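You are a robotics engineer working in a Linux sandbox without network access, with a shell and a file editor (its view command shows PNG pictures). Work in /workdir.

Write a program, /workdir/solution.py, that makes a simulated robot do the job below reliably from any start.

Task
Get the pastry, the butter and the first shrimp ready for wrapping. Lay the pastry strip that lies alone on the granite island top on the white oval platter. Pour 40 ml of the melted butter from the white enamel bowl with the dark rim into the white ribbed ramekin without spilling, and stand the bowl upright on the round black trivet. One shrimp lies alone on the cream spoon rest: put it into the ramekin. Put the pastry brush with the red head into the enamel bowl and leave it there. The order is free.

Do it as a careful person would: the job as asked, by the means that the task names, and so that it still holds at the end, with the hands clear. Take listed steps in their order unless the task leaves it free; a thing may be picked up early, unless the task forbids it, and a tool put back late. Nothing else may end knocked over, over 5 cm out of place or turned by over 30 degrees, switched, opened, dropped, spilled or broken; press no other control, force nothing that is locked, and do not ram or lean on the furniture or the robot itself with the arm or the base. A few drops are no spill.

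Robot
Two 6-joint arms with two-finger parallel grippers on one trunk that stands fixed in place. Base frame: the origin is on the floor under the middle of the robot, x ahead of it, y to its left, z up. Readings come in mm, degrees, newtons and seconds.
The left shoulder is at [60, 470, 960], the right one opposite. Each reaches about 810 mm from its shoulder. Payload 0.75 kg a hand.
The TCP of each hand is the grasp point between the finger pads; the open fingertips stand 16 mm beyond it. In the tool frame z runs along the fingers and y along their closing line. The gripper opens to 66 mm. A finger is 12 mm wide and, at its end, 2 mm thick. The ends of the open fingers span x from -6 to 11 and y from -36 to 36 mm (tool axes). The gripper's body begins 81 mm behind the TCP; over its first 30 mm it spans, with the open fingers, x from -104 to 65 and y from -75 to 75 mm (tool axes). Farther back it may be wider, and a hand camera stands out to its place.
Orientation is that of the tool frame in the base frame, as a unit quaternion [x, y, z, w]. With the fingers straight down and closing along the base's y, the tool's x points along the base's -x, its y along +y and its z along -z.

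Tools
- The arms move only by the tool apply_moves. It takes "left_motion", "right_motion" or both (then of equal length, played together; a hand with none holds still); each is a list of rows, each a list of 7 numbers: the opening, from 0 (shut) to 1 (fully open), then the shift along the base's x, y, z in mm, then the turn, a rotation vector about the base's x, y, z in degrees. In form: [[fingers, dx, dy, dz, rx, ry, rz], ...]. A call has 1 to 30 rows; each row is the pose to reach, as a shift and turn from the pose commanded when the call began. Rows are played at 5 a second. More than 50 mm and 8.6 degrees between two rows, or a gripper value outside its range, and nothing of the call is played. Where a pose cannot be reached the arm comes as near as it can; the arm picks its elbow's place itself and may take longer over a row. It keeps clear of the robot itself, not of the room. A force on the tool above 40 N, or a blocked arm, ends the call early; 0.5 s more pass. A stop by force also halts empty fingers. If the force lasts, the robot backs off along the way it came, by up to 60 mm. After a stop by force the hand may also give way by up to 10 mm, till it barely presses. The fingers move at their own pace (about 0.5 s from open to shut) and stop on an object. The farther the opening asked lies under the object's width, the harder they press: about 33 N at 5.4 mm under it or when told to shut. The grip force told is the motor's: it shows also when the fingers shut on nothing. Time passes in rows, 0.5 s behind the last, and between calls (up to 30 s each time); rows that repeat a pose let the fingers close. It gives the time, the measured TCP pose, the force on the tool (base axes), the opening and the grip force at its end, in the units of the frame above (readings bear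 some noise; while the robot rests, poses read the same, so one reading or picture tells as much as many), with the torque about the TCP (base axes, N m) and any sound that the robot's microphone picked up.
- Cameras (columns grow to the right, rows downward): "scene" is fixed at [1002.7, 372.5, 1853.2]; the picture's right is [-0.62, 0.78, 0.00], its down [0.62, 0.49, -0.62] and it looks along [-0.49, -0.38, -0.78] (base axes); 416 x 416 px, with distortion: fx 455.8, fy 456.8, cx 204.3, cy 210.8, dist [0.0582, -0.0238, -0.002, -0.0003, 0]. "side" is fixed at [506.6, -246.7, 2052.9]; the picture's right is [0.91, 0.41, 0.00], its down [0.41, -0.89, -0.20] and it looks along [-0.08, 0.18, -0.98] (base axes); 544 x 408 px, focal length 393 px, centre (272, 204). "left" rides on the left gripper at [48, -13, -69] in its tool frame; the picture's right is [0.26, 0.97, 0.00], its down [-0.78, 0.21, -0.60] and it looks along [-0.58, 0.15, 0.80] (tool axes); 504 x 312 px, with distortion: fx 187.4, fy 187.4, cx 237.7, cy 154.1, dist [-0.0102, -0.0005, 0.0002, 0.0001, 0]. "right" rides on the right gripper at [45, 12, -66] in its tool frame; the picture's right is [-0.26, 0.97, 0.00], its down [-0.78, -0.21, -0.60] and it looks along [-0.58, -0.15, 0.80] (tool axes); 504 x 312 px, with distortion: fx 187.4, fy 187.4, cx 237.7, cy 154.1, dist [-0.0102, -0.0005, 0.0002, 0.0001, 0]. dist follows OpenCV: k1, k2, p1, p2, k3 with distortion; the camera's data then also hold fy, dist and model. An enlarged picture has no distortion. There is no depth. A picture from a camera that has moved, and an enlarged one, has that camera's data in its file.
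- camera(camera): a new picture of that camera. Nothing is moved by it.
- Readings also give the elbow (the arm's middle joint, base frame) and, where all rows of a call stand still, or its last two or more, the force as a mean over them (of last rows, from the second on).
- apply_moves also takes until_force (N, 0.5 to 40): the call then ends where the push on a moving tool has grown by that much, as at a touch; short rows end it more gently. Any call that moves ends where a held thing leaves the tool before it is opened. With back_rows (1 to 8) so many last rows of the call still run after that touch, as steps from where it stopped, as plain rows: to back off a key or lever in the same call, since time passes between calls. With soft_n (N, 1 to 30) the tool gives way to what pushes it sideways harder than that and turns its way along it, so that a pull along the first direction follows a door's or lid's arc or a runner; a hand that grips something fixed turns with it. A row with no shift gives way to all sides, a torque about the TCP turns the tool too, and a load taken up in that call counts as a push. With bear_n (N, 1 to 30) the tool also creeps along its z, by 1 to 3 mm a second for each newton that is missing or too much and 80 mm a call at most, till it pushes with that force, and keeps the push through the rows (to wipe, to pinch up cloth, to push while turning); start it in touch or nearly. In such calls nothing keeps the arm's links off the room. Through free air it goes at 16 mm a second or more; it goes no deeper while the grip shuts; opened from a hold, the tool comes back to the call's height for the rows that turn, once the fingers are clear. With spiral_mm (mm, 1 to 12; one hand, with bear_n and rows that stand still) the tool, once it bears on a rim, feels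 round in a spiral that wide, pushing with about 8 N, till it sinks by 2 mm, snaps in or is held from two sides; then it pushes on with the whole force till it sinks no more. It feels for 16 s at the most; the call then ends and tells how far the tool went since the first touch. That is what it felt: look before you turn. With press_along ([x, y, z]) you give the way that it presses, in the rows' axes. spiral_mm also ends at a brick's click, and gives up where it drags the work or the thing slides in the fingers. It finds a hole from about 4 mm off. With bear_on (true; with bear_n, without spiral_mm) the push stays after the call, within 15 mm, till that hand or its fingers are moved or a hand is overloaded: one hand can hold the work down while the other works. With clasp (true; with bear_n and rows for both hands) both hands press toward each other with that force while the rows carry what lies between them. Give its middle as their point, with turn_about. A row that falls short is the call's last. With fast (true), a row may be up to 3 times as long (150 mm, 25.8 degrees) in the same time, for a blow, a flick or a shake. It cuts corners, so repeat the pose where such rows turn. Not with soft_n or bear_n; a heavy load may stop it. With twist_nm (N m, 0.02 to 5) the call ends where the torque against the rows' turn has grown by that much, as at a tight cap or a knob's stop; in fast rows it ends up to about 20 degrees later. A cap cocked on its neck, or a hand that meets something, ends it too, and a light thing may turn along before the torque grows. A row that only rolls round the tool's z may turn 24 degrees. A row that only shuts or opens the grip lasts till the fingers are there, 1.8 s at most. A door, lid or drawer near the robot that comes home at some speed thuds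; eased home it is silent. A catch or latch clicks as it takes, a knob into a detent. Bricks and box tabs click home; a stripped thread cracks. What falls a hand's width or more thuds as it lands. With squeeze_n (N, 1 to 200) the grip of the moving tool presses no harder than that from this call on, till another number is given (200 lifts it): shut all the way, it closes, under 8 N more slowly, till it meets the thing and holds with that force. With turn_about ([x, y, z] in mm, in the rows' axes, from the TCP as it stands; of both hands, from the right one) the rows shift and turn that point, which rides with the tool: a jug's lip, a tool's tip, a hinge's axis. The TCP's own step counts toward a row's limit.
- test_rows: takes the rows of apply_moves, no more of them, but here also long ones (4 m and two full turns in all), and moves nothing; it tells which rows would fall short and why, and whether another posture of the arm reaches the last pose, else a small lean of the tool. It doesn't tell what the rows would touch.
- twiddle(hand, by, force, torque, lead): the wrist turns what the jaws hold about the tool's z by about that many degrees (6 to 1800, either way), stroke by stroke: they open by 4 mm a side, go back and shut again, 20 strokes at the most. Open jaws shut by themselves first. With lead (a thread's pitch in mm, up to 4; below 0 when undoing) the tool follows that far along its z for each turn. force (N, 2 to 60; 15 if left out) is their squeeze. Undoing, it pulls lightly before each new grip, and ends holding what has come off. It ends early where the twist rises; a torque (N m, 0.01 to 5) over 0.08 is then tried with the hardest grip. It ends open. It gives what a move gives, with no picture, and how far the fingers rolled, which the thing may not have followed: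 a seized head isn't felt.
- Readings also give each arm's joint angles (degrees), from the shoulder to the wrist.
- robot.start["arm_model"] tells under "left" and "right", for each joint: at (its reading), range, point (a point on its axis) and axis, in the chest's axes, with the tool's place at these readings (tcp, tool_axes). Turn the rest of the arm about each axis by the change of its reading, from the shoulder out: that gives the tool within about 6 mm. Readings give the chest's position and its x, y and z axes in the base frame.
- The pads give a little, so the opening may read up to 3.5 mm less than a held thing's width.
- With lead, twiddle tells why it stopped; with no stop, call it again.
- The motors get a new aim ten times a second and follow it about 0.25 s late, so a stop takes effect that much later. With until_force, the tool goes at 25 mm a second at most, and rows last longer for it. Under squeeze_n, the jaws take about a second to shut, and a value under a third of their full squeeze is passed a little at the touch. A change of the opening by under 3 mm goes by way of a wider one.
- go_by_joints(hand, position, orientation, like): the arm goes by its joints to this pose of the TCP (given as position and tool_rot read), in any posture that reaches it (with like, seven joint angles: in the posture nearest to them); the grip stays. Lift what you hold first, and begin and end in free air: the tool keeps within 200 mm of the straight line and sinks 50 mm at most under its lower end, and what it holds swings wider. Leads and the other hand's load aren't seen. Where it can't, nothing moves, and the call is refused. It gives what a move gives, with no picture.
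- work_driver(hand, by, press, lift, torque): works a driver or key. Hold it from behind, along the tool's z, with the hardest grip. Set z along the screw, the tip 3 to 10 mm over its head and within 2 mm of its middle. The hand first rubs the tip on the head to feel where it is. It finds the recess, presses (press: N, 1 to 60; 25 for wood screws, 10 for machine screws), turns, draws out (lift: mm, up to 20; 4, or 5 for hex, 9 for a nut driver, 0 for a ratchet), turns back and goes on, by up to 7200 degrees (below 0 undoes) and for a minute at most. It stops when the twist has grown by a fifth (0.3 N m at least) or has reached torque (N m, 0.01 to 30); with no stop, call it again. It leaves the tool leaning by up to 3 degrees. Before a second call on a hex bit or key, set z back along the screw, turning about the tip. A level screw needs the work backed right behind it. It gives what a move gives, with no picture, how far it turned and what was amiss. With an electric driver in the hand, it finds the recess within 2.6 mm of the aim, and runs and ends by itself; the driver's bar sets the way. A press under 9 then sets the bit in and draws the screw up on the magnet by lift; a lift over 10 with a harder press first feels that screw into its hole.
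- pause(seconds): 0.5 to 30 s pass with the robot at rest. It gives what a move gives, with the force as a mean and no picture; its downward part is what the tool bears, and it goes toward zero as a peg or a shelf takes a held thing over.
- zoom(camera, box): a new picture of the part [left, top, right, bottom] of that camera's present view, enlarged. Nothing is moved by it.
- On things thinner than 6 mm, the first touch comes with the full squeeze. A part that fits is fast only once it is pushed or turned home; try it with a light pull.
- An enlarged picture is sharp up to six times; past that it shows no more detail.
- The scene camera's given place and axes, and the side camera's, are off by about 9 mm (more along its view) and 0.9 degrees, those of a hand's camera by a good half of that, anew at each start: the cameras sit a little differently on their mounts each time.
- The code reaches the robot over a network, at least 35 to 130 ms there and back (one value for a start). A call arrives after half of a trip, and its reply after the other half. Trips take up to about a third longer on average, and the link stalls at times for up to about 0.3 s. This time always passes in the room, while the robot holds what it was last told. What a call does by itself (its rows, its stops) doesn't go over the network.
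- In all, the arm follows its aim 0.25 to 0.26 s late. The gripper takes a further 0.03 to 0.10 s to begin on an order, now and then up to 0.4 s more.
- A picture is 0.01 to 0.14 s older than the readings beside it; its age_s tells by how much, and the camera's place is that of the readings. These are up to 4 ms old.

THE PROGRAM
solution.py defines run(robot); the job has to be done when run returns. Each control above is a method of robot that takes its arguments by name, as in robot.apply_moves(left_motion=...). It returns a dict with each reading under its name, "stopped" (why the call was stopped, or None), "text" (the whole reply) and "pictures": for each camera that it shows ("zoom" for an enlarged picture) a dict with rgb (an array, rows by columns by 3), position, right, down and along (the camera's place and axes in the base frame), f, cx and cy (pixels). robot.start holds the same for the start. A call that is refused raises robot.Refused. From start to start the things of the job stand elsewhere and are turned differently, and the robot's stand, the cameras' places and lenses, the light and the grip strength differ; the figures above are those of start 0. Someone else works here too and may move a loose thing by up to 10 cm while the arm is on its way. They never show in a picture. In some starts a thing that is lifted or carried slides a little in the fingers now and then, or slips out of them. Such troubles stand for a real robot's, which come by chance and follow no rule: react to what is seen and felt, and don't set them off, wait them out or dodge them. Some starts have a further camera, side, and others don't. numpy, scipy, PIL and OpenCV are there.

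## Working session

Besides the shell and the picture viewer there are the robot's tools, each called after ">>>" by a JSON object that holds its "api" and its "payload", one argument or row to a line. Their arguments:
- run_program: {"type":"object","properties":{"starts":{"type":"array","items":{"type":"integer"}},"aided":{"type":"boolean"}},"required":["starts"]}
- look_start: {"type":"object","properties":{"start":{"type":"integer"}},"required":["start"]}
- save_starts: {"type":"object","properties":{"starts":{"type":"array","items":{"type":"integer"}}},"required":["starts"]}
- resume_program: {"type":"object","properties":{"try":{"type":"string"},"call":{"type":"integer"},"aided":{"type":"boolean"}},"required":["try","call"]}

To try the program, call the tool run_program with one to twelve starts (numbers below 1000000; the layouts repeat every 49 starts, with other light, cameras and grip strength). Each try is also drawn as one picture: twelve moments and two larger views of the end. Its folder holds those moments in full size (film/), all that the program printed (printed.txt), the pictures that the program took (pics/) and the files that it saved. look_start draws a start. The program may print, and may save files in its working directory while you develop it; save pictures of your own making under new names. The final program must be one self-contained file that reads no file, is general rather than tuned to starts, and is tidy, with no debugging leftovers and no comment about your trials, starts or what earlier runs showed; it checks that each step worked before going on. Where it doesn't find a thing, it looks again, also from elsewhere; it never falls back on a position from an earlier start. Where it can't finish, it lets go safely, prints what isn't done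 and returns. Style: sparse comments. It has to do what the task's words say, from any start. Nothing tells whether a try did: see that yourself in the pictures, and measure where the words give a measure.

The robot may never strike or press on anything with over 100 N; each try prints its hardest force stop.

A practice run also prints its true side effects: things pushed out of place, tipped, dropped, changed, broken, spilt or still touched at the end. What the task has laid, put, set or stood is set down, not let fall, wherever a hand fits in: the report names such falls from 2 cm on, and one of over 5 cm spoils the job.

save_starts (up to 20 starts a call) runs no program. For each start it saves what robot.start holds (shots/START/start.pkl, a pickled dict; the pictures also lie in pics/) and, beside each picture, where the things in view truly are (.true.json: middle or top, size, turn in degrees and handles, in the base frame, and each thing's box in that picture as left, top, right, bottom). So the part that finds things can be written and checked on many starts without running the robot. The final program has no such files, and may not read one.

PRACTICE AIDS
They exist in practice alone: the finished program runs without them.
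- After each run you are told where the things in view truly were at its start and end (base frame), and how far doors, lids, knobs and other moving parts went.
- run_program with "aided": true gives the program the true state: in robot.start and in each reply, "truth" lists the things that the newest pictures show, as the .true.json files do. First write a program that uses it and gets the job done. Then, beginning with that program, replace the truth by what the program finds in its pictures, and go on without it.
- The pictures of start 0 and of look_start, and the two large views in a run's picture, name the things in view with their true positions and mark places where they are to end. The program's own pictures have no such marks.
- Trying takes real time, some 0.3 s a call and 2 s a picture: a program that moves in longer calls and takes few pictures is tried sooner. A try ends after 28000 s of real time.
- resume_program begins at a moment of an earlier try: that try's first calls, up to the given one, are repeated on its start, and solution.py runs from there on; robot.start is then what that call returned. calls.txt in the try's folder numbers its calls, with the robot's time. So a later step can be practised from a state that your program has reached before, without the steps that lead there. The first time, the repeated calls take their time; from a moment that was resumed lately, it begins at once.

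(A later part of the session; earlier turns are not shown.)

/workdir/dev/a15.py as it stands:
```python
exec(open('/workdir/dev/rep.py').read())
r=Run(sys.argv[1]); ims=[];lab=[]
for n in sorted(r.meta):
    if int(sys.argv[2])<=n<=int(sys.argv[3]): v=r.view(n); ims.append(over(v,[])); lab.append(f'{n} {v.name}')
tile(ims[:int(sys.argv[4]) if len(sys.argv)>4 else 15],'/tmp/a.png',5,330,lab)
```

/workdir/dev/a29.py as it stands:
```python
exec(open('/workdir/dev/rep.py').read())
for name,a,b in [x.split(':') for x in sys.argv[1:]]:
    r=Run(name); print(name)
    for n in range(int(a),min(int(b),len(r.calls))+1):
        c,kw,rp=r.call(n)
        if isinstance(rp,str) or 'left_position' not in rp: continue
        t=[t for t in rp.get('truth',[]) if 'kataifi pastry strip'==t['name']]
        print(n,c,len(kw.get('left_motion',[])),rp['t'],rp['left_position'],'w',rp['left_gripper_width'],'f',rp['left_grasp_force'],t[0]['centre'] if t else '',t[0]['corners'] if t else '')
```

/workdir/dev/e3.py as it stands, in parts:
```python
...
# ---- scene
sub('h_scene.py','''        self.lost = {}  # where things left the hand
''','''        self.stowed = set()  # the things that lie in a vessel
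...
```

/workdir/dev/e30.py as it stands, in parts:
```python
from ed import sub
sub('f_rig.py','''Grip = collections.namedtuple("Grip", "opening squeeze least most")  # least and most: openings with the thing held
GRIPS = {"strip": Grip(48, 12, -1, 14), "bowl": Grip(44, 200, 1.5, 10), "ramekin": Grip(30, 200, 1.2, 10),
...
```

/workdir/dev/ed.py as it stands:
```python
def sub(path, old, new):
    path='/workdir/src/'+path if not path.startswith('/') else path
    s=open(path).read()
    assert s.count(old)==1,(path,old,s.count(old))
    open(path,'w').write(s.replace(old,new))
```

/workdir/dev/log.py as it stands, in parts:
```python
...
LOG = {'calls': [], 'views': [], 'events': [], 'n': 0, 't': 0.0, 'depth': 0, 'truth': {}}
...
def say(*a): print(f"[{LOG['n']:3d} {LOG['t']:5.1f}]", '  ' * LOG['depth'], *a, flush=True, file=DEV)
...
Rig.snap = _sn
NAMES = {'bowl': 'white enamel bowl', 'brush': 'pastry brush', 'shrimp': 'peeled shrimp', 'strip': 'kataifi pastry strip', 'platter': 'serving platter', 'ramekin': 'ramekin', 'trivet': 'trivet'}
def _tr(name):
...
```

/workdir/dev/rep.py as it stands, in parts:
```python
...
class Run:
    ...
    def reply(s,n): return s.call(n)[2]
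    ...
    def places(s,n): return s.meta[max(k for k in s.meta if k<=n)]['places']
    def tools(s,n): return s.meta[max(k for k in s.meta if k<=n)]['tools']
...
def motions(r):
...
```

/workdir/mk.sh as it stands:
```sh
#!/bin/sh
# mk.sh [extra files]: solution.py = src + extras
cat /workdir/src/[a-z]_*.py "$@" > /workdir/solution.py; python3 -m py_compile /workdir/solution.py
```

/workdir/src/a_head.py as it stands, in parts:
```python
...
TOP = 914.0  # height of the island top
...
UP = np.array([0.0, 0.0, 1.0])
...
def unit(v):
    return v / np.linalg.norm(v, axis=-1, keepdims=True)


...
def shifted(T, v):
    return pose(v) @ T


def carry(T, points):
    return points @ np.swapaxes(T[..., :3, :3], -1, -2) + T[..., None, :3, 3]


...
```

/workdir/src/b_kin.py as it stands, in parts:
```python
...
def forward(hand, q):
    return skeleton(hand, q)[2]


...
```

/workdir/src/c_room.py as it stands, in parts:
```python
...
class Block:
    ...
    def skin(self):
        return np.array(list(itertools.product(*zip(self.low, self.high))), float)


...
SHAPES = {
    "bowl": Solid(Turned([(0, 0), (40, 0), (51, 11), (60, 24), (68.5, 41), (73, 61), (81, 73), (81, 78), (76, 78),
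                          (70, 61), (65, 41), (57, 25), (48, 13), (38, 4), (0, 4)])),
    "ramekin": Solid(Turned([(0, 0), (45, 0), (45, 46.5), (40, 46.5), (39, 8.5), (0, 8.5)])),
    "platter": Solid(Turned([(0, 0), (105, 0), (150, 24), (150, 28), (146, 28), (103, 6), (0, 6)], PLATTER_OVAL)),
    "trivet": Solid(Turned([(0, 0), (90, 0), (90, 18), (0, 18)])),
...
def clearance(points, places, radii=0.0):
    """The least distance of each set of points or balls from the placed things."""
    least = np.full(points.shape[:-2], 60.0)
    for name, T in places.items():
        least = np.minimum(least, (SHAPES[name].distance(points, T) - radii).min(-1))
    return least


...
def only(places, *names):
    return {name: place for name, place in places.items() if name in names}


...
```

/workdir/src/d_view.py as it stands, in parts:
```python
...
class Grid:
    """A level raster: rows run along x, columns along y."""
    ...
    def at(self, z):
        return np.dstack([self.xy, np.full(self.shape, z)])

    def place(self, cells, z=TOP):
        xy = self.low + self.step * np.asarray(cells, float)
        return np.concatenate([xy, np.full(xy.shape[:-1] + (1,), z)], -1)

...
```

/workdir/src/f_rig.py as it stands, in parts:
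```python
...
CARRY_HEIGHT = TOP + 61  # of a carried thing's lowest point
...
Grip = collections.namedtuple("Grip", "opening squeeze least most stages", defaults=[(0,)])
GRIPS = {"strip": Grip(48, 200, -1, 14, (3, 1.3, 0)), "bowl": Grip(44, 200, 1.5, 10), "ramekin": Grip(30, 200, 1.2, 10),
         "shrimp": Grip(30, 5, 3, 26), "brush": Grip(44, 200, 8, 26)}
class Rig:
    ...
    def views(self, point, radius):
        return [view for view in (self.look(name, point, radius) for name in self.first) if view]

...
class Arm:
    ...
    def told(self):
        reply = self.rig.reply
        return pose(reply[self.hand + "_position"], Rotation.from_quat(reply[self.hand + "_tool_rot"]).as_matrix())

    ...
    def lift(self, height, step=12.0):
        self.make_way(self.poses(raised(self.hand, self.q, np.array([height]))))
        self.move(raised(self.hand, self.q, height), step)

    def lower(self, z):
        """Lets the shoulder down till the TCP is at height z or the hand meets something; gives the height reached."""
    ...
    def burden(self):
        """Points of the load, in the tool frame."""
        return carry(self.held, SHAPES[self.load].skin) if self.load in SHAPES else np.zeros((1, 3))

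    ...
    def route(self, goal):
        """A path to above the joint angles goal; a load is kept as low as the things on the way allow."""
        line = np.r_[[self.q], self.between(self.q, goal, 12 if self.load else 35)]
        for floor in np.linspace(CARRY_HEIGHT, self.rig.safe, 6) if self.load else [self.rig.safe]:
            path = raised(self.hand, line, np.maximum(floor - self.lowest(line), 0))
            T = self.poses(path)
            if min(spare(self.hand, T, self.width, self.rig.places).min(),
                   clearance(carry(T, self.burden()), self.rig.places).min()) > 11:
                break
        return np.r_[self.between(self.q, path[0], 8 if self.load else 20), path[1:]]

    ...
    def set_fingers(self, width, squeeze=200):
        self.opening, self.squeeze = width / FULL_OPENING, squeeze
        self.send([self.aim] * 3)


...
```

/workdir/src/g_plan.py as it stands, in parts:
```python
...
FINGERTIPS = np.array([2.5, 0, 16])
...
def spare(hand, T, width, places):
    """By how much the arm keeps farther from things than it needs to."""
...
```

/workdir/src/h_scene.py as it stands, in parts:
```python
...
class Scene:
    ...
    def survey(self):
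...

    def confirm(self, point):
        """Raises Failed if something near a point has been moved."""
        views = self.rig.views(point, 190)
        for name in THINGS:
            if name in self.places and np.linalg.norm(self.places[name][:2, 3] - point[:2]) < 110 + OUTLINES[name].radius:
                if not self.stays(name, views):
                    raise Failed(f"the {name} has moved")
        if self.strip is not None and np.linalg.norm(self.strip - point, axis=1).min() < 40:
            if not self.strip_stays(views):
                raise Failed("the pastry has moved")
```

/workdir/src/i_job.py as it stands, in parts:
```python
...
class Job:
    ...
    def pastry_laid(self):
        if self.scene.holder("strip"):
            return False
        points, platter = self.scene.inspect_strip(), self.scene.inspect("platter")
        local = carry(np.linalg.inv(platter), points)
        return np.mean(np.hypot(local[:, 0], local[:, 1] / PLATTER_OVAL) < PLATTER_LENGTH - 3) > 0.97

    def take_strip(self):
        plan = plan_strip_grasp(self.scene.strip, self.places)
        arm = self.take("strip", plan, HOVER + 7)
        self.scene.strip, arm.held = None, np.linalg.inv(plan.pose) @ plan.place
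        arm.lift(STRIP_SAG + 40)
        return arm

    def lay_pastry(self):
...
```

```bash
cd /workdir/dev && cat > a31.py <<'EOF'
exec(open('/workdir/dev/rep.py').read())
r=Run('017_start11'); P=r.places(519); T0,w,l,held=r.tools(527)['right']
dense=np.array([(x,y,z) for x in np.arange(-103,104,6.) for y in ((-10,10) if x<45 else (-18,18)) for z in (0,11)])
for m in motions(r):
    if 520<=m['n']<=523 and m['hand']=='right':
        T=T0@np.linalg.inv(told(r.reply(523),'right'))@forward('right',m['aims']+[0,1.5,.3,0,0,0])
        print(m['n'],len(T)); 
        print(np.round(clearance(carry(T@held,dense),only(P,'bowl')))); print(np.round(clearance(carry(T@held,SHAPES['brush'].skin),only(P,'bowl'))))
        print(np.round(spare('right',T,16,only(P,'bowl')))); print(np.round(carry(T@held,dense)[...,2].min(1)-TOP))
        for t in m['rp']['truth']:
            if t['name'] in('pastry brush','white enamel bowl'): print(t['name'],t['centre'],t.get('tilt'),t.get('yaw'))
        print('model brush',carry(T[-1]@held,np.array([[0,0,5.]])), P['bowl'][:3,3])
EOF
python3 a31.py; python3 a15.py 017_start1 120 130 8; sed -n 1,400p ../src/e_sight.py | grep -n "def pastry_in" -A32
```

```text
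522 30
[60. 60. 60. 60. 60. 60. 60. 60. 60. 60. 60. 60. 60. 60. 60. 60. 60. 60. 60. 60. 60. 60. 60. 60. 60. 60. 60. 60. 60. 60.]
[60. 60. 60. 60. 60. 60. 60. 60. 60. 60. 60. 60. 60. 60. 60. 60. 60. 60. 60. 60. 60. 60. 60. 60. 60. 60. 60. 60. 60. 60.]
[54. 54. 54. 54. 54. 54. 54. 54. 54. 54. 54. 54. 54. 54. 54. 54. 54. 54. 54. 54. 54. 54. 54. 54. 54. 54. 54. 54. 54. 54.]
[148. 155. 162. 168. 175. 181. 188. 194. 201. 207. 204. 205. 205. 206. 206. 207. 207. 207. 206. 202. 197. 192. 187. 181. 176. 171. 166. 161. 155. 150.]
white enamel bowl [388.0, -213.0, 971.0] 0 -90.0
pastry brush [480.0, -338.0, 1058.0] 24 122.0
model brush [[ 512.71 -250.48 1107.4 ]] [ 391.34 -210.24  932.  ]
523 30
[60. 59. 57. 55. 54. 54. 54. 56. 53. 48. 43. 39. 35. 33. 30. 28. 26. 25. 24. 24. 24. 25. 25. 25. 26. 27. 29. 31. 34. 37.]
[60. 60. 60. 57. 55. 55. 55. 56. 51. 46. 41. 38. 34. 31. 28. 26. 24. 23. 23. 22. 22. 23. 23. 23. 24. 25. 27. 29. 32. 35.]
[54. 54. 54. 54. 54. 54. 54. 54. 54. 54. 54. 54. 54. 54. 54. 54. 54. 54. 54. 54. 54. 54. 54. 54. 54. 54. 54. 54. 54. 54.]
[145. 140. 135. 131. 126. 123. 121. 118. 116. 114. 112. 110. 109. 107. 106. 105. 105. 104. 104. 104. 104. 104. 105. 105. 106. 106. 106. 106. 106. 107.]
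white enamel bowl [373.0, -212.0, 971.0] 0 -70.0
pastry brush [387.0, -204.0, 1086.0] 49 -117.0
model brush [[ 374.3  -166.63 1093.46]] [ 391.34 -210.24  932.  ]
203:def pastry_in(views, points, stone):
204-    """Which of a grid of points some picture shows as pastry, and which it shows at all."""
205-    pastry, shown = np.zeros((2, *points.shape[:2]), bool)
206-    for group in cameras(views):
207-        _, red, green = np.moveaxis(tint_map(group, points) - stone[group[0].name], -1, 0)
208-        yellow = blur(np.nan_to_num(green - 1.3 * red), 1)
209-        pastry |= (yellow > 0.055) & (green > 0) & (green < 0.25) & (red < 0.05)
210-        shown |= np.isfinite(red)
211-    return pastry, shown
212-
213-
214-def long_axis(points):
215-    return np.append(np.linalg.eigh(np.cov(points[:, :2].T))[1][:, 1], 0)
216-
217-
218-def strip_ends(points, inset):
219-    """Poses on the strip that far from each of its ends, with x running along it."""
220-    run = points @ long_axis(points)
221-    for end in points[[run.argmin(), run.argmax()]]:
222-        near, part = (points[np.linalg.norm(points - end, axis=1) < reach] for reach in (150, 100))
223-        for _ in range(3):
224-            axis = long_axis(part)
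225-            axis *= np.sign(axis @ (part.mean(0) - end))
226-            depth = near @ axis - np.percentile(near @ axis, 1)
227-            part = near[depth < 75]
228-        off = abs(depth - min(inset, depth.max() / 2))
229-        yield pose(near[off < off.min() + 10].mean(0), spin(2, bearing(axis)))
230-
231-
232-def find_board(view, stone):
233-    """The cutting board, by the corner at which it comes nearest to the robot's right."""
234-    grid = Grid((500, -700), (1000, 500), 4.0)
235-    tints, shown = view.tints(grid.at(TOP + BOARD_HEIGHT))
```

View /tmp/a.png

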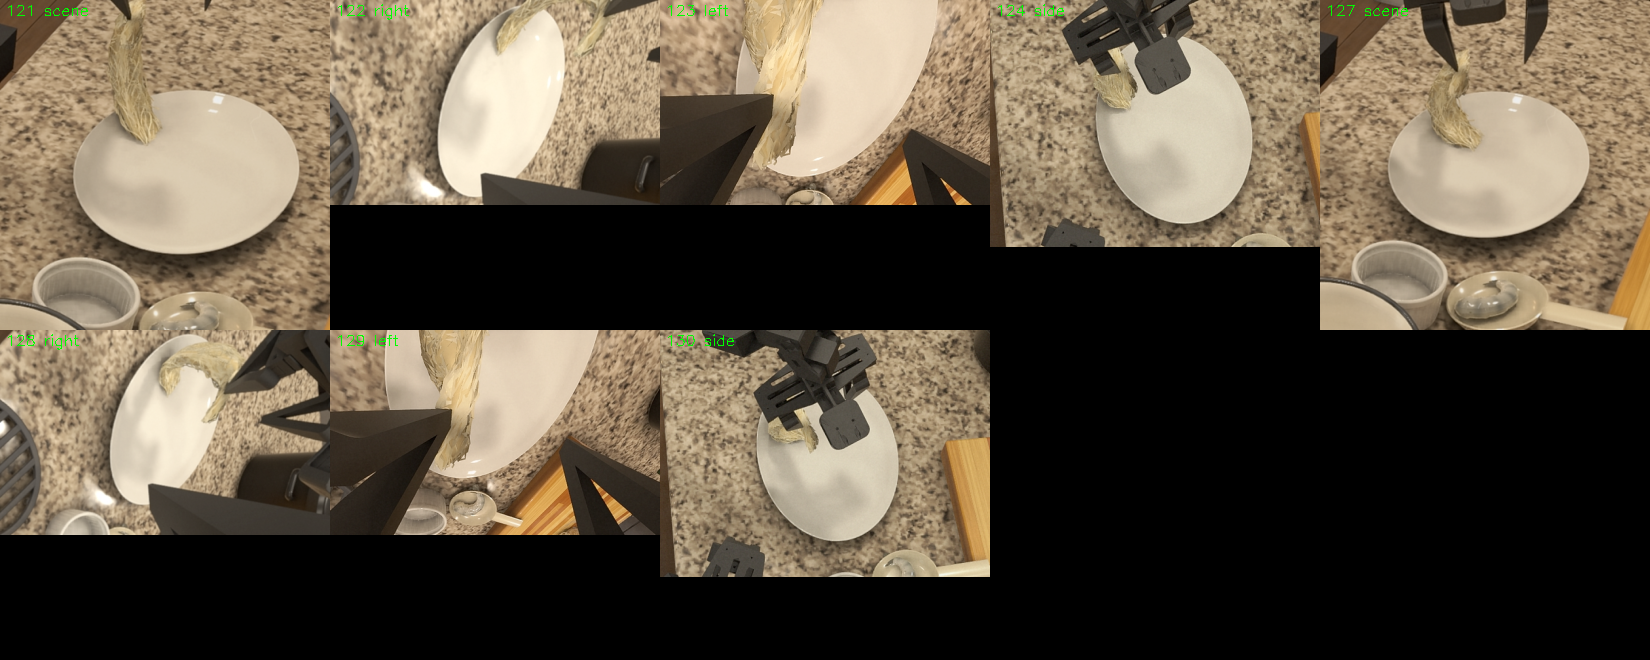

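```bash
cd /workdir/dev && sed -i "s/told(r.reply(523),'right')/told(r.reply(max(m['n'] for m in motions(r) if m['n']<527)),'right')/; s/520<=m\['n'\]<=523/522<=m['n']<=524/" a31.py && python3 a31.py | sed 's/\. / /g'; python3 a29.py 017_start1:107:142 | sed 's/\.0//g' | cut -c1-165
```

```text
522 30
[60 60 60 60 60 60 60 60 60 60 60 60 60 60 60 60 60 60 60 60 60 60 60 60 56 51 48 45 42 40.]
[60 60 60 60 60 60 60 60 60 60 60 60 60 60 60 60 60 60 60 60 60 60 60 60 56 51 48 47 45 47.]
[54 54 54 54 54 54 54 54 54 54 54 54 54 54 54 54 54 54 54 54 54 54 54 54 54 54 54 54 54 54.]
[ 78  85  92  99 106 113 120 127 134 141 139 139 139 140 140 141 141 142 143 143 144 145 146 146 147 146 144 141 138 135.]
white enamel bowl [388.0, -213.0, 971.0] 0 -90.0
pastry brush [480.0, -338.0, 1058.0] 24 122.0
model brush [[ 484.82 -329.49 1069.62]] [ 391.34 -210.24  932  ]
523 30
[38 36 34 32 31 31 31 28 24 20 17 14 11 10  9  8  7  7  7  6  6  5  4  4  4  4  5  8 11 12.]
[44 41 38 35 32 32 32 28 24 19 16 12 11  9  8  7  7  7  7  7  6  5  5  4  3  4  4  6  9 10.]
[54 54 54 54 54 54 54 54 54 54 54 54 54 54 54 54 54 54 54 54 54 54 54 54 54 54 54 54 54 54.]
[132 128 125 122 119 117 116 114 113 111 110 108 107 106 105 104 103 102 101 101 100 100 100 100 100 101 101 102 103 103.]
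white enamel bowl [373.0, -212.0, 971.0] 0 -70.0
pastry brush [387.0, -204.0, 1086.0] 49 -117.0
model brush [[ 387.17 -201.64 1092.03]] [ 391.34 -210.24  932  ]
524 9
[14 17 20 24 28 33 38 38 38.]
[12 15 19 23 26 31 36 36 36.]
[54 54 54 54 54 54 54 54 54.]
[104 106 106 106 106 106 107 107 107.]
white enamel bowl [373.0, -212.0, 971.0] 0 -70.0
pastry brush [376.0, -168.0, 1089.0] 51 -81.0
model brush [[ 376.01 -166.36 1093.62]] [ 391.34 -210.24  932  ]
017_start1
107 apply_moves 2 152.1 [513.3, 174.5, 942.7] w 2.9 f 3.5 [506, 251, 928] [[514, 132, 934], [511, 360, 927], [479, 357, 929], [514, 132, 934]]
108 apply_moves 1 152.9 [514.2, 174.2, 945.1] w 2.9 f 3.4 [506, 251, 929] [[514, 132, 935], [511, 360, 927], [479, 357, 929], [514, 132, 935]]
109 apply_moves 3 154.3 [514.4, 174.4, 945.3] w 40.1 f 0.1 [497, 251, 928] [[504, 137, 931], [512, 358, 927], [480, 357, 929], [504, 137, 931]]
110 apply_moves 7 156.3 [512.6, 175.5, 988.7] w 40.1 f 0.1 [494, 247, 947] [[515, 350, 925], [483, 352, 927], [494, 144, 969], [502, 136, 972]]
119 apply_moves 12 162.1 [456.2, 254.5, 1106.5] w 40.1 f 0.1 [435, 290, 1030] [[455, 217, 1080], [456, 320, 934], [432, 330, 969], [446, 224, 1085]]
120 apply_moves 4 163.5 [455.1, 253, 1104] w 66 f 0.1 [425, 286, 1025] [[455, 319, 934], [427, 328, 966], [432, 219, 1079], [442, 213, 1074]]
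125 apply_moves 6 166.1 [488.9, 240.5, 1070.8] w 66 f 0 [450, 276, 999] [[471, 320, 921], [443, 323, 948], [466, 207, 1045], [476, 200, 1040]]
126 apply_moves 4 167.5 [487.6, 236.3, 1071.5] w 66 f 0.2 [449, 273, 999] [[471, 320, 921], [443, 321, 949], [465, 202, 1046], [474, 195, 1041]]
131 apply_moves 3 170.5 [487.5, 234.3, 1070.9] w 48 f 0.1 [458, 273, 1000] [[477, 322, 921], [450, 320, 949], [472, 202, 1049], [481, 196, 1043]]
132 apply_moves 0 172.6 [487.3, 234.3, 1071] w 48 f 0 [458, 273, 1000] [[477, 322, 921], [450, 320, 949], [472, 203, 1049], [481, 196, 1043]]
133 apply_moves 0 174 [487.2, 234.4, 1071.1] w 48 f 0.1 [458, 273, 1000] [[477, 322, 921], [450, 320, 948], [472, 203, 1049], [481, 196, 1043]]
134 apply_moves 26 179.8 [464.7, 138.7, 1069.5] w 48 f 0 [496, 115, 1006] [[520, 102, 992], [490, 164, 1041], [468, 150, 930], [491, 83, 1020]]
139 apply_moves 4 181.6 [464.7, 138.5, 1069.2] w 48 f 0.1 [496, 115, 1005] [[520, 102, 992], [490, 164, 1041], [468, 150, 930], [491, 83, 1020]]
140 apply_moves 0 183 [464.7, 138.3, 1069] w 48 f 0 [496, 115, 1005] [[520, 102, 992], [490, 164, 1040], [468, 150, 930], [491, 83, 1020]]
141 apply_moves 20 187.6 [327.9, 567.3, 1141.2] w 48 f 0 [301, 547, 1056] [[365, 561, 1120], [273, 564, 963], [273, 547, 1036], [358, 553, 1126]]
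142 go_by_joints 0 188.4 [328, 567.2, 1140.7] w 48 f 0.1 [301, 537, 1055] [[365, 561, 1120], [365, 561, 1120], [268, 533, 989], [286, 522, 963]]
```

```bash
cd /workdir/dev && python3 a29.py 017_start1:143:260 | sed 's/\.0//g' | cut -c1-100 | awk 'NR==1 || $0 !~ /apply_moves (0|1|2) /' | head -48; sed -n 48,100p ../runs/017_start1/dev.txt | grep -v "stays(" | cut -c1-150 | sed 's/\.0//g' | head -32
```

```text
017_start1
144 go_by_joints 0 194.7 [329.1, 567.9, 1140.2] w 48 f 0.1 [302, 540, 1055] [[366, 562, 1119], [366,
153 apply_moves 11 198.3 [434.7, 376.7, 1103.5] w 48 f 0 [395, 353, 1027] [[465, 346, 1079], [364, 3
154 apply_moves 4 199.7 [438.3, 375.8, 1103.9] w 66 f 0 [399, 340, 1029] [[468, 336, 1083], [370, 35
158 apply_moves 7 202.4 [500.7, 288.7, 1073.3] w 66 f 0 [446, 264, 1003] [[535, 249, 1054], [385, 31
159 apply_moves 3 203.6 [503.1, 287.3, 1073.3] w 66 f 0.1 [448, 263, 1003] [[537, 248, 1054], [386, 
163 apply_moves 3 206.5 [503.9, 286.7, 1073.8] w 48 f 0.1 [448, 267, 1003] [[538, 256, 1053], [385, 
166 apply_moves 10 217.1 [457.2, 476.1, 1060.6] w 48 f 0 [424, 426, 987] [[499, 459, 1052], [478, 46
171 apply_moves 13 220.7 [475.7, 476.7, 964.1] w 48 f 0 [422, 422, 930] [[513, 459, 943], [492, 463,
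172 apply_moves 3 221.9 [472.9, 476.6, 958.7] w 48 f 0.1 [420, 421, 927] [[510, 459, 937], [489, 463
173 apply_moves 3 223.1 [471.4, 475.8, 959.8] w 48 f 0 [419, 421, 928] [[508, 458, 939], [487, 462, 
178 apply_moves 3 224.7 [471.1, 475.4, 952.5] w 48 f 0.1 [418, 420, 925] [[507, 458, 930], [486, 461
186 apply_moves 3 232.8 [471.6, 474.4, 933.6] w 3.8 f 0.1 [414, 426, 920] [[506, 465, 919], [486, 47
187 apply_moves 3 234.5 [471.1, 475.7, 933.7] w 0.5 f 0 [414, 426, 920] [[508, 465, 920], [489, 469,
188 apply_moves 3 235.7 [471, 475.7, 933.7] w 0.5 f 0.2 [414, 426, 920] [[508, 466, 920], [489, 470,
189 apply_moves 21 240.5 [429.8, 473.7, 1134.6] w 0.5 f 0 [414, 427, 920] [[508, 467, 920], [489, 47
190 apply_moves 30 247.2 [458.2, 364, 1180.1] w 0.5 f 0.1 [414, 427, 920] [[508, 467, 920], [489, 47
191 apply_moves 4 248.6 [459.6, 353.8, 1182.1] w 0.5 f 0 [414, 427, 920] [[508, 467, 920], [489, 471
196 apply_moves 9 251.4 [478.1, 348, 1139.2] w 0.5 f 0 [414, 427, 920] [[508, 467, 920], [489, 471, 
197 apply_moves 12 254.4 [494.8, 298.6, 1102.6] w 0.5 f 0 [414, 427, 920] [[508, 467, 920], [489, 47
198 apply_moves 11 257.2 [503.4, 251.4, 1063.6] w 0.5 f 0 [414, 427, 920] [[508, 467, 920], [489, 47
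200 apply_moves 9 266.2 [507.2, 215.2, 1025.8] w 0.5 f 0.1 [414, 427, 920] [[508, 467, 920], [489, 4
201 apply_moves 8 268.4 [510.6, 192, 989.1] w 0.5 f 0 [414, 427, 920] [[508, 467, 920], [489, 471, 9
202 apply_moves 7 270.4 [512.6, 177.1, 956.1] w 0.5 f 0.1 [414, 427, 920] [[508, 467, 920], [489, 47
211 apply_moves 3 279.5 [512.6, 176.7, 940.5] w 39.6 f 0 [414, 427, 920] [[508, 467, 920], [489, 471
212 apply_moves 7 281.5 [512.7, 175.9, 992.3] w 39.6 f 0.1 [414, 427, 920] [[508, 467, 920], [489, 4
221 apply_moves 12 287.1 [379.1, 298, 1081.4] w 39.6 f 0 [414, 427, 920] [[508, 467, 920], [489, 471
222 apply_moves 4 288.5 [378.8, 298.6, 1079.6] w 65.5 f 0.2 [414, 427, 920] [[508, 467, 920], [489, 
226 apply_moves 7 291.2 [470, 202.4, 1060.7] w 65.5 f 0 [414, 427, 920] [[508, 467, 920], [489, 471,
227 apply_moves 4 292.6 [472.4, 200.3, 1052.7] w 65.5 f 0.1 [414, 427, 920] [[508, 467, 920], [489, 
231 apply_moves 3 296.1 [472.2, 200.1, 1051.8] w 47.5 f 0.1 [414, 427, 920] [[508, 467, 920], [489, 
232 apply_moves 22 301.2 [331.9, 567.3, 1141.6] w 47.5 f 0.1 [414, 427, 920] [[508, 467, 920], [489,
235 apply_moves 27 314.8 [460.6, 463.3, 1062.4] w 47.5 f 0 [414, 427, 920] [[508, 467, 920], [489, 4
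240 apply_moves 12 318.2 [473.3, 464.3, 961.9] w 47.5 f 0.1 [414, 427, 920] [[508, 467, 920], [489, 
241 apply_moves 3 319.4 [473.4, 464.6, 959.1] w 47.5 f 0.1 [414, 427, 920] [[508, 467, 920], [489, 4
256 apply_moves 3 331.4 [475.7, 464.4, 931.4] w 3.1 f 1.4 [417, 423, 921] [[516, 479, 927], [516, 47
257 apply_moves 3 332.8 [475.7, 464.4, 931.4] w 2.2 f 4.4 [417, 423, 921] [[515, 480, 927], [515, 48
258 apply_moves 21 337.6 [436, 464.1, 1132.5] w 2.2 f 4.7 [417, 442, 1059] [[473, 480, 1150], [473, 
259 apply_moves 30 344.3 [433.9, 427.5, 1178.7] w 2.2 f 4.4 [464, 404, 1127] [[488, 410, 1023], [424
260 apply_moves 30 350.9 [456.1, 374.7, 1180.1] w 2.2 f 4.5 [470, 403, 1116] [[489, 429, 1052], [479
[138 179.8]  > recover()
[154 199.7]  point_camera(Plan(-0.2 left <[ 442.2  377.9 1100.5] x178 z164/-102> | None)) -> None  
[157 199.7]  inspect_strip() -> pts2739@[400.8 426.5 918. ]  
[159 203.6]  point_camera(Plan(-0.1 left <[ 507.8  281.8 1071.5] x179 z170/-68> | None)) -> None  
[162 203.6]  inspect(platter) -> <[516.2 246.4 914. ] x89 z0/0> (0.90, 10) TRUE [510, 250, 928] -90 0 
[162 203.6]  pastry_laid() -> False  
[162 203.6]  > lay_pastry()
[162 203.6]    > take(strip Plan(-4.4 left <[477.8 474.1 935.4] x-169 z177/11> | <[401.6 459.2 918. ] x-169 z0/0>) 120)
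[163 206.5]      set_fingers(left 48) -> None <[ 508.2  281.9 1072. ] x179 z170/-68> w48 q[-18.  22.  58. -12.  95. -20.] e[ 0.1 -0.2 -0.8 -0.1 -0.1
[165 214.4]      point_camera(Plan(-5.2 right <[ 393.6  140.4 1102.4] x137 z110/81> | None)) -> None  
[177 223.1]      approach(left <[477.8 474.1 935.4] x-169 z177/11>) -> None err [-0.3  0.4 -0.1] <[478.3 474.5 960.4] x-169 z174/6> w48 q[  3.   9. 
[185 231.4]      lower(left 923.45) -> 933.76 <[478.7 473.1 933.8] x-169 z177/11> w48 q[  2.  13.  98.  -4.  68. -11.] e[ 0.1 -1.1 -0.2  0.2  0.3 -0
[186 232.8]      set_fingers(left 3 200) -> None <[478.4 473.1 933.7] x-169 z177/9> w3.8 q[  2.  13.  98.  -4.  68. -11.] e[-0.  -1.1 -0.3  0.3  0.3 -
[187 234.5]      set_fingers(left 1.30 200) -> None <[478.  474.4 933.9] x-169 z177/16> w0.5 q[  2.  13.  98.  -4.  68. -11.] e[-0.  -1.1 -0.3 -0.1  0
[188 235.7]      set_fingers(left 0 200) -> None <[477.9 474.4 933.9] x-169 z177/16> w0.5 q[  2.  13.  98.  -4.  68. -11.] e[-0.  -1.1 -0.3 -0.1  0.2 
[188 235.7]    < take -> left  
[210 278.1]    lower(left 940.45) -> 938.83 <[514.5 169.2 938.8] x89 z177/-92> w0.5 q[-30.  40.  52.  -7.  88.  59.] e[-0.1 -1.6 -1.  -0.1  0.5 -0.1] 
[211 279.5]    set_fingers(left 40) -> None <[514.7 169.2 939. ] x89 z177/-92> w39.6 q[-30.  40.  52.  -7.  88.  59.] e[-0.1 -1.6 -0.9 -0.1  0.5 -0.1]
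[222 288.5]  point_camera(Plan(-0.2 left <[ 387.   293.2 1082.2] x72 z151/93> | None)) -> None  
[225 288.5]  inspect_strip() -> pts2701@[408.5 416.5 918. ]  
[227 292.6]  point_camera(Plan(-0.2 left <[ 474.5  192.  1059.1] x63 z151/42> | None)) -> None  
[230 292.6]  inspect(platter) -> <[516.5 246.  914. ] x88 z0/0> (0.79, 0.96) TRUE [510, 250, 928] -90 0 
[230 292.6]  pastry_laid() -> False  
[230 292.6]  > lay_pastry()
[230 292.6]    > take(strip Plan(-4.3 left <[480.2 463.2 935.2] x20 z177/20> | <[412.1 437.8 918. ] x-160 z0/0>) 120)
[231 296.1]      set_fingers(left 48) -> None <[ 475.5  190.3 1059.2] x63 z151/41> w47.5 q[-43.  26.  58.  24.  95.  77.] e[-0.  -0.6  0.   0.1 -0.  -
[234 308.7]      point_camera(Plan(-5.1 right <[ 395.9  129.5 1102.1] x137 z110/81> | None)) -> None  
[245 319.4]      approach(left <[480.2 463.2 935.2] x20 z177/20>) -> None err [-0.5 -0.2 -0.4] <[480.4 463.1 959.8] x21 z174/10> w47.5 q[  1.  10.  97
[255 329.8]      lower(left 923.19) -> 930.76 <[481.4 463.3 930.8] x20 z178/32> w47.5 q[  1.  14.  96.  -3.  69. 158.] e[-0.  -1.2 -0.2 -0.1 -0.1 -0.2
[256 331.4]      set_fingers(left 3 200) -> None <[482.7 462.7 931.7] x20 z177/26> w3.1 q[  1.  14.  96.  -3.  68. 158.] e[-0.  -1.1 -0.2 -0.   0.3 -0
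[257 332.8]      set_fingers(left 1.30 200) -> None <[482.7 462.7 931.7] x20 z177/25> w2.2 q[  1.  14.  96.  -3.  68. 158.] e[ 0.1 -1.1 -0.2 -0.   0.3
[257 332.8]    < take -> left  
```

```bash
cd /workdir/dev && python3 - <<'EOF'
from ed import sub
sub('f_rig.py','''        for floor in np.linspace(CARRY_HEIGHT, self.rig.safe, 6) if self.load else [self.rig.safe]:''',
'''        for floor in np.arange(CARRY_HEIGHT, self.rig.safe + 12, 10) if self.load else [self.rig.safe]:''')
sub('f_rig.py','''            if min(spare(self.hand, T, self.width, self.rig.places).min(),
                   clearance(carry(T, self.burden()), self.rig.places).min()) > 11:''',
'''            if (spare(self.hand, T, self.width, self.rig.places).min() > 17 and
                    clearance(carry(T, self.burden()), self.rig.places).min() > 24):''')
sub('c_room.py','''        return np.array(list(itertools.product(*zip(self.low, self.high))), float)''',
'''        return np.array(list(itertools.product(*map(np.linspace, self.low, self.high, (5, 2, 2)))), float)''')
sub('f_rig.py','"strip": Grip(48,','"strip": Grip(60,')
sub('h_scene.py','''    def confirm(self, point):''','''    def strip_clings(self, arm):
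        """Whether all cameras agree that there is pastry at the height of the lifted fingertips."""
        tip = carry(arm.tool, FINGERTIPS[None])[0]
        points = Grid(tip[:2] - 50, tip[:2] + 50, 2.0).at(tip[2] - 10)
        pastry, shown = np.sum([self.pastry([view], points) for view in self.rig.views(tip, 110)], 0)
        return ((pastry == shown) & (shown > 1)).sum() > 25

    def confirm(self, point):''')
EOF
cd .. && cat > dev/x7.py <<'EOF'

# ======== experiment: clinging
GRIPS['strip'] = GRIPS['strip']._replace(opening=48)
_psg = plan_strip_grasp
def plan_strip_grasp(points, places):
    p = _psg(points, places); v = unit(np.cross(p.place[:3, 0], UP)); v *= -np.sign(v[1])
    return p._replace(pose=shifted(p.pose, 9 * v), place=shifted(p.place, 9 * v))
def _state7(s, arm, tag):
    c = s.scene.strip_clings(arm); z = LOG['truth']['kataifi pastry strip']['top_z']
    say('Z', tag, c, z); print(tag, 'seen', c, 'top', z, end='; '); return z > 955
def _run7(s):
    s.scene.survey(); s.pastry_laid(); arm = s.take_strip(); s.lay_pastry(); arm.lift(15)
    low = TOP + 18
    for tag, widths in (('laid', (62,)), ('wide', (10, 40)), ('ten', (3, 40)), ('three', (0, 40)), ('zero', (0, 40)), ('zero2', ())):
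        if not _state7(s, arm, tag): break
        arm.lift(-40); arm.lower(low)
        for w in widths: arm.set_fingers(w)
        arm.lift(60)
    print(s.pastry_laid())
Job.run = _run7
EOF
./mk.sh dev/log.py dev/x7.py; grep -n "def apart_from" -A12 src/d_view.py
```

```text
63:    def apart_from(self, places):
64-        view = copy.copy(self)
65-        view.hidden = self.hidden.copy()
66-        for name, T in places.items():
67-            view.cover(name, T)
68-        return view
69-
70-    def hide(self, hand, T, width):
71-        """Marks the pixels that an arm covers."""
72-        for finger in finger_points(width):
73-            self.mask_hull(carry(T, finger))
74-        if hand != self.name:
75-            centres, radii = arm_balls(hand, T)
```

>>> {"api": "run_program", "payload": {
  "starts": [1,2,4,5,7,9,13,19],
  "aided": true
}}

```text
start 1: the program ran to its end; ended at 175 s after 138 calls; force stops 0; side effects: none; picture: runs/018_start1/film.png
truly, at the start (base frame, mm): kataifi pastry strip middle [478.0, 101.0, 919.0]; serving platter middle [510.0, 250.0, 928.0], turned -90.0 degrees; white enamel bowl middle [490.0, -150.0, 953.0], turned -90.0 degrees; ramekin middle [500.0, 0.0, 937.0], turned -90.0 degrees; trivet middle [330.0, -29.0, 923.0], turned -96.0 degrees; peeled shrimp middle [584.0, 33.0, 932.0]; pastry brush middle [527.0, -294.0, 920.0], turned -165.0 degrees; cream spoon rest middle [624.0, 32.0, 941.0], turned -90.0 degrees; lemon middle [640.0, -660.0, 942.0], turned -60.0 degrees
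truly, at the end (base frame, mm): kataifi pastry strip middle [471.0, 103.0, 919.0]; serving platter middle [510.0, 250.0, 928.0], turned -90.0 degrees; white enamel bowl middle [490.0, -150.0, 953.0], turned -90.0 degrees; ramekin middle [500.0, 0.0, 937.0], turned -90.0 degrees; trivet middle [330.0, -29.0, 923.0], turned -96.0 degrees; peeled shrimp middle [584.0, 33.0, 932.0]; pastry brush middle [527.0, -294.0, 920.0], turned -165.0 degrees; cream spoon rest middle [624.0, 32.0, 941.0], turned -90.0 degrees; black pot lid middle [855.0, 424.0, 1081.0], turned -66.0 degrees
laid seen False top 927.0; False
t 174.5 calls 138 fails [] ml None

start 2: the program ran to its end; ended at 182 s after 141 calls; force stops 0; side effects: none; picture: runs/018_start2/film.png
truly, at the start (base frame, mm): kataifi pastry strip middle [478.0, 51.0, 919.0]; serving platter middle [510.0, 200.0, 928.0], turned -90.0 degrees; white enamel bowl middle [521.0, -212.0, 953.0], turned -2.0 degrees; ramekin middle [500.0, -50.0, 937.0], turned -90.0 degrees; trivet middle [342.0, -155.0, 923.0], turned 163.0 degrees; peeled shrimp middle [584.0, -17.0, 932.0]; pastry brush middle [505.0, -445.0, 920.0], turned 39.0 degrees; cream spoon rest middle [624.0, -18.0, 941.0], turned -90.0 degrees
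truly, at the end (base frame, mm): kataifi pastry strip middle [501.0, 202.0, 926.0]; serving platter middle [510.0, 200.0, 928.0], turned -90.0 degrees; white enamel bowl middle [521.0, -212.0, 953.0], turned -2.0 degrees; ramekin middle [500.0, -50.0, 937.0], turned -90.0 degrees; trivet middle [342.0, -155.0, 923.0], turned 163.0 degrees; peeled shrimp middle [584.0, -17.0, 932.0]; pastry brush middle [505.0, -445.0, 920.0], turned 39.0 degrees; cream spoon rest middle [624.0, -18.0, 941.0], turned -90.0 degrees; black pot lid middle [855.0, 374.0, 1081.0], turned -66.0 degrees; black pot middle [855.0, 374.0, 983.0], turned -55.0 degrees
laid seen False top 936.0; True
t 181.9 calls 141 fails [] ml None

start 4: the program ran to its end; ended at 185 s after 134 calls; force stops 0; side effects: none; picture: runs/018_start4/film.png
truly, at the start (base frame, mm): kataifi pastry strip middle [478.0, 1.0, 919.0]; serving platter middle [510.0, 150.0, 928.0], turned -90.0 degrees; white enamel bowl middle [490.0, -250.0, 953.0], turned -90.0 degrees; ramekin middle [500.0, -100.0, 937.0], turned -90.0 degrees; trivet middle [335.0, -256.0, 923.0], turned 77.0 degrees; peeled shrimp middle [584.0, -67.0, 932.0]; pastry brush middle [402.0, -455.0, 920.0], turned -175.0 degrees; cream spoon rest middle [624.0, -68.0, 941.0], turned -90.0 degrees
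truly, at the end (base frame, mm): kataifi pastry strip middle [427.0, 2.0, 920.0]; serving platter middle [510.0, 150.0, 928.0], turned -90.0 degrees; white enamel bowl middle [490.0, -250.0, 953.0], turned -90.0 degrees; ramekin middle [500.0, -100.0, 937.0], turned -90.0 degrees; trivet middle [335.0, -256.0, 923.0], turned 77.0 degrees; peeled shrimp middle [584.0, -67.0, 932.0]; pastry brush middle [402.0, -455.0, 920.0], turned -175.0 degrees; cream spoon rest middle [624.0, -68.0, 941.0], turned -90.0 degrees; black pot lid middle [855.0, 324.0, 1081.0], turned -66.0 degrees; black pot middle [855.0, 324.0, 983.0], turned -55.0 degrees
laid seen False top 927.0; False
t 185.0 calls 134 fails [] ml None

start 5: the program ran to its end; ended at 193 s after 137 calls; force stops 0; side effects: none; picture: runs/018_start5/film.png
truly, at the start (base frame, mm): kataifi pastry strip middle [528.0, 101.0, 919.0]; serving platter middle [560.0, 250.0, 928.0], turned -90.0 degrees; white enamel bowl middle [540.0, -150.0, 953.0], turned -90.0 degrees; ramekin middle [550.0, 0.0, 937.0], turned -90.0 degrees; trivet middle [380.0, -6.0, 923.0], turned 174.0 degrees; peeled shrimp middle [634.0, 33.0, 932.0]; pastry brush middle [639.0, -382.0, 920.0], turned 97.0 degrees
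truly, at the end (base frame, mm): kataifi pastry strip middle [559.0, 251.0, 926.0]; serving platter middle [560.0, 250.0, 928.0], turned -90.0 degrees; white enamel bowl middle [540.0, -150.0, 953.0], turned -90.0 degrees; ramekin middle [550.0, 0.0, 937.0], turned -90.0 degrees; trivet middle [380.0, -6.0, 923.0], turned 174.0 degrees; peeled shrimp middle [634.0, 33.0, 932.0]; pastry brush middle [639.0, -382.0, 920.0], turned 97.0 degrees; cream spoon rest middle [674.0, 32.0, 941.0], turned -90.0 degrees; black pot lid middle [905.0, 424.0, 1081.0], turned -66.0 degrees; black pot middle [905.0, 424.0, 983.0], turned -55.0 degrees
laid seen False top 935.0; True
t 192.0 calls 137 fails [] ml None

start 7: the program ran to its end; ended at 183 s after 146 calls; force stops 0; side effects: none; picture: runs/018_start7/film.png
truly, at the start (base frame, mm): kataifi pastry strip middle [528.0, 51.0, 919.0]; serving platter middle [560.0, 200.0, 928.0], turned -90.0 degrees; white enamel bowl middle [540.0, -200.0, 953.0], turned -90.0 degrees; ramekin middle [550.0, -50.0, 937.0], turned -90.0 degrees; trivet middle [375.0, -122.0, 923.0], turned -90.0 degrees; peeled shrimp middle [634.0, -17.0, 932.0]; pastry brush middle [588.0, -397.0, 920.0], turned -86.0 degrees
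truly, at the end (base frame, mm): kataifi pastry strip middle [528.0, 50.0, 919.0]; serving platter middle [560.0, 200.0, 928.0], turned -90.0 degrees; white enamel bowl middle [540.0, -200.0, 953.0], turned -90.0 degrees; ramekin middle [550.0, -50.0, 937.0], turned -90.0 degrees; trivet middle [375.0, -122.0, 923.0], turned -90.0 degrees; peeled shrimp middle [634.0, -17.0, 932.0]; pastry brush middle [588.0, -397.0, 920.0], turned -86.0 degrees; cream spoon rest middle [674.0, -18.0, 941.0], turned -90.0 degrees; black pot lid middle [905.0, 374.0, 1081.0], turned -66.0 degrees; black pot middle [905.0, 374.0, 983.0], turned -55.0 degrees
laid seen False top 927.0; False
t 182.4 calls 146 fails [] ml None

start 9: the program ran to its end; ended at 165 s after 148 calls; force stops 0; side effects: none; picture: runs/018_start9/film.png
truly, at the start (base frame, mm): kataifi pastry strip middle [478.0, 101.0, 919.0]; serving platter middle [510.0, 250.0, 928.0], turned -90.0 degrees; white enamel bowl middle [490.0, -150.0, 953.0], turned -90.0 degrees; ramekin middle [500.0, 0.0, 937.0], turned -90.0 degrees; trivet middle [328.0, -110.0, 923.0], turned -87.0 degrees; peeled shrimp middle [584.0, 33.0, 932.0]; pastry brush middle [512.0, -385.0, 920.0], turned 141.0 degrees; cream spoon rest middle [624.0, 32.0, 941.0], turned -90.0 degrees
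truly, at the end (base frame, mm): kataifi pastry strip middle [515.0, 252.0, 926.0]; serving platter middle [510.0, 250.0, 928.0], turned -90.0 degrees; white enamel bowl middle [490.0, -150.0, 953.0], turned -90.0 degrees; ramekin middle [500.0, 0.0, 937.0], turned -90.0 degrees; trivet middle [328.0, -110.0, 923.0], turned -87.0 degrees; peeled shrimp middle [584.0, 33.0, 932.0]; pastry brush middle [512.0, -385.0, 920.0], turned 141.0 degrees; cream spoon rest middle [624.0, 32.0, 941.0], turned -90.0 degrees; black pot lid middle [855.0, 424.0, 1081.0], turned -66.0 degrees; black pot middle [855.0, 424.0, 983.0], turned -55.0 degrees
laid seen True top 936.0; True
t 164.1 calls 148 fails [] ml None

start 13: the program ran to its end; ended at 168 s after 144 calls; force stops 0; side effects: none; picture: runs/018_start13/film.png
truly, at the start (base frame, mm): kataifi pastry strip middle [478.0, 51.0, 919.0]; serving platter middle [510.0, 200.0, 928.0], turned -90.0 degrees; white enamel bowl middle [557.0, -206.0, 953.0], turned 2.0 degrees; ramekin middle [500.0, -50.0, 937.0], turned -90.0 degrees; trivet middle [356.0, -162.0, 923.0], turned 37.0 degrees; peeled shrimp middle [584.0, -17.0, 932.0]; pastry brush middle [556.0, -385.0, 920.0], turned -177.0 degrees; cream spoon rest middle [624.0, -18.0, 941.0], turned -90.0 degrees
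truly, at the end (base frame, mm): kataifi pastry strip middle [513.0, 206.0, 926.0]; serving platter middle [510.0, 200.0, 928.0], turned -90.0 degrees; white enamel bowl middle [557.0, -206.0, 953.0], turned 2.0 degrees; ramekin middle [500.0, -50.0, 937.0], turned -90.0 degrees; trivet middle [356.0, -162.0, 923.0], turned 37.0 degrees; peeled shrimp middle [584.0, -17.0, 932.0]; pastry brush middle [556.0, -385.0, 920.0], turned -177.0 degrees; cream spoon rest middle [624.0, -18.0, 941.0], turned -90.0 degrees; black pot lid middle [855.0, 374.0, 1081.0], turned -66.0 degrees; black pot middle [855.0, 374.0, 983.0], turned -55.0 degrees
laid seen False top 933.0; True
t 167.6 calls 144 fails [] ml None

start 19: the program ran to its end; ended at 170 s after 150 calls; force stops 0; side effects: none; picture: runs/018_start19/film.png
truly, at the start (base frame, mm): kataifi pastry strip middle [478.0, 101.0, 919.0]; serving platter middle [510.0, 250.0, 928.0], turned -90.0 degrees; white enamel bowl middle [490.0, -150.0, 953.0], turned -90.0 degrees; ramekin middle [500.0, 0.0, 937.0], turned -90.0 degrees; trivet middle [325.0, -72.0, 923.0], turned -90.0 degrees; peeled shrimp middle [584.0, 33.0, 932.0]; pastry brush middle [466.0, -420.0, 920.0], turned 48.0 degrees; cream spoon rest middle [624.0, 32.0, 941.0], turned -90.0 degrees
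truly, at the end (base frame, mm): kataifi pastry strip middle [506.0, 258.0, 927.0]; serving platter middle [510.0, 250.0, 928.0], turned -90.0 degrees; white enamel bowl middle [490.0, -150.0, 953.0], turned -90.0 degrees; ramekin middle [500.0, 0.0, 937.0], turned -90.0 degrees; trivet middle [325.0, -72.0, 923.0], turned -90.0 degrees; peeled shrimp middle [584.0, 33.0, 932.0]; pastry brush middle [466.0, -420.0, 920.0], turned 48.0 degrees; cream spoon rest middle [624.0, 32.0, 941.0], turned -90.0 degrees; black pot middle [855.0, 424.0, 983.0], turned -55.0 degrees
laid seen False top 939.0; True
t 169.6 calls 150 fails [] ml None
```

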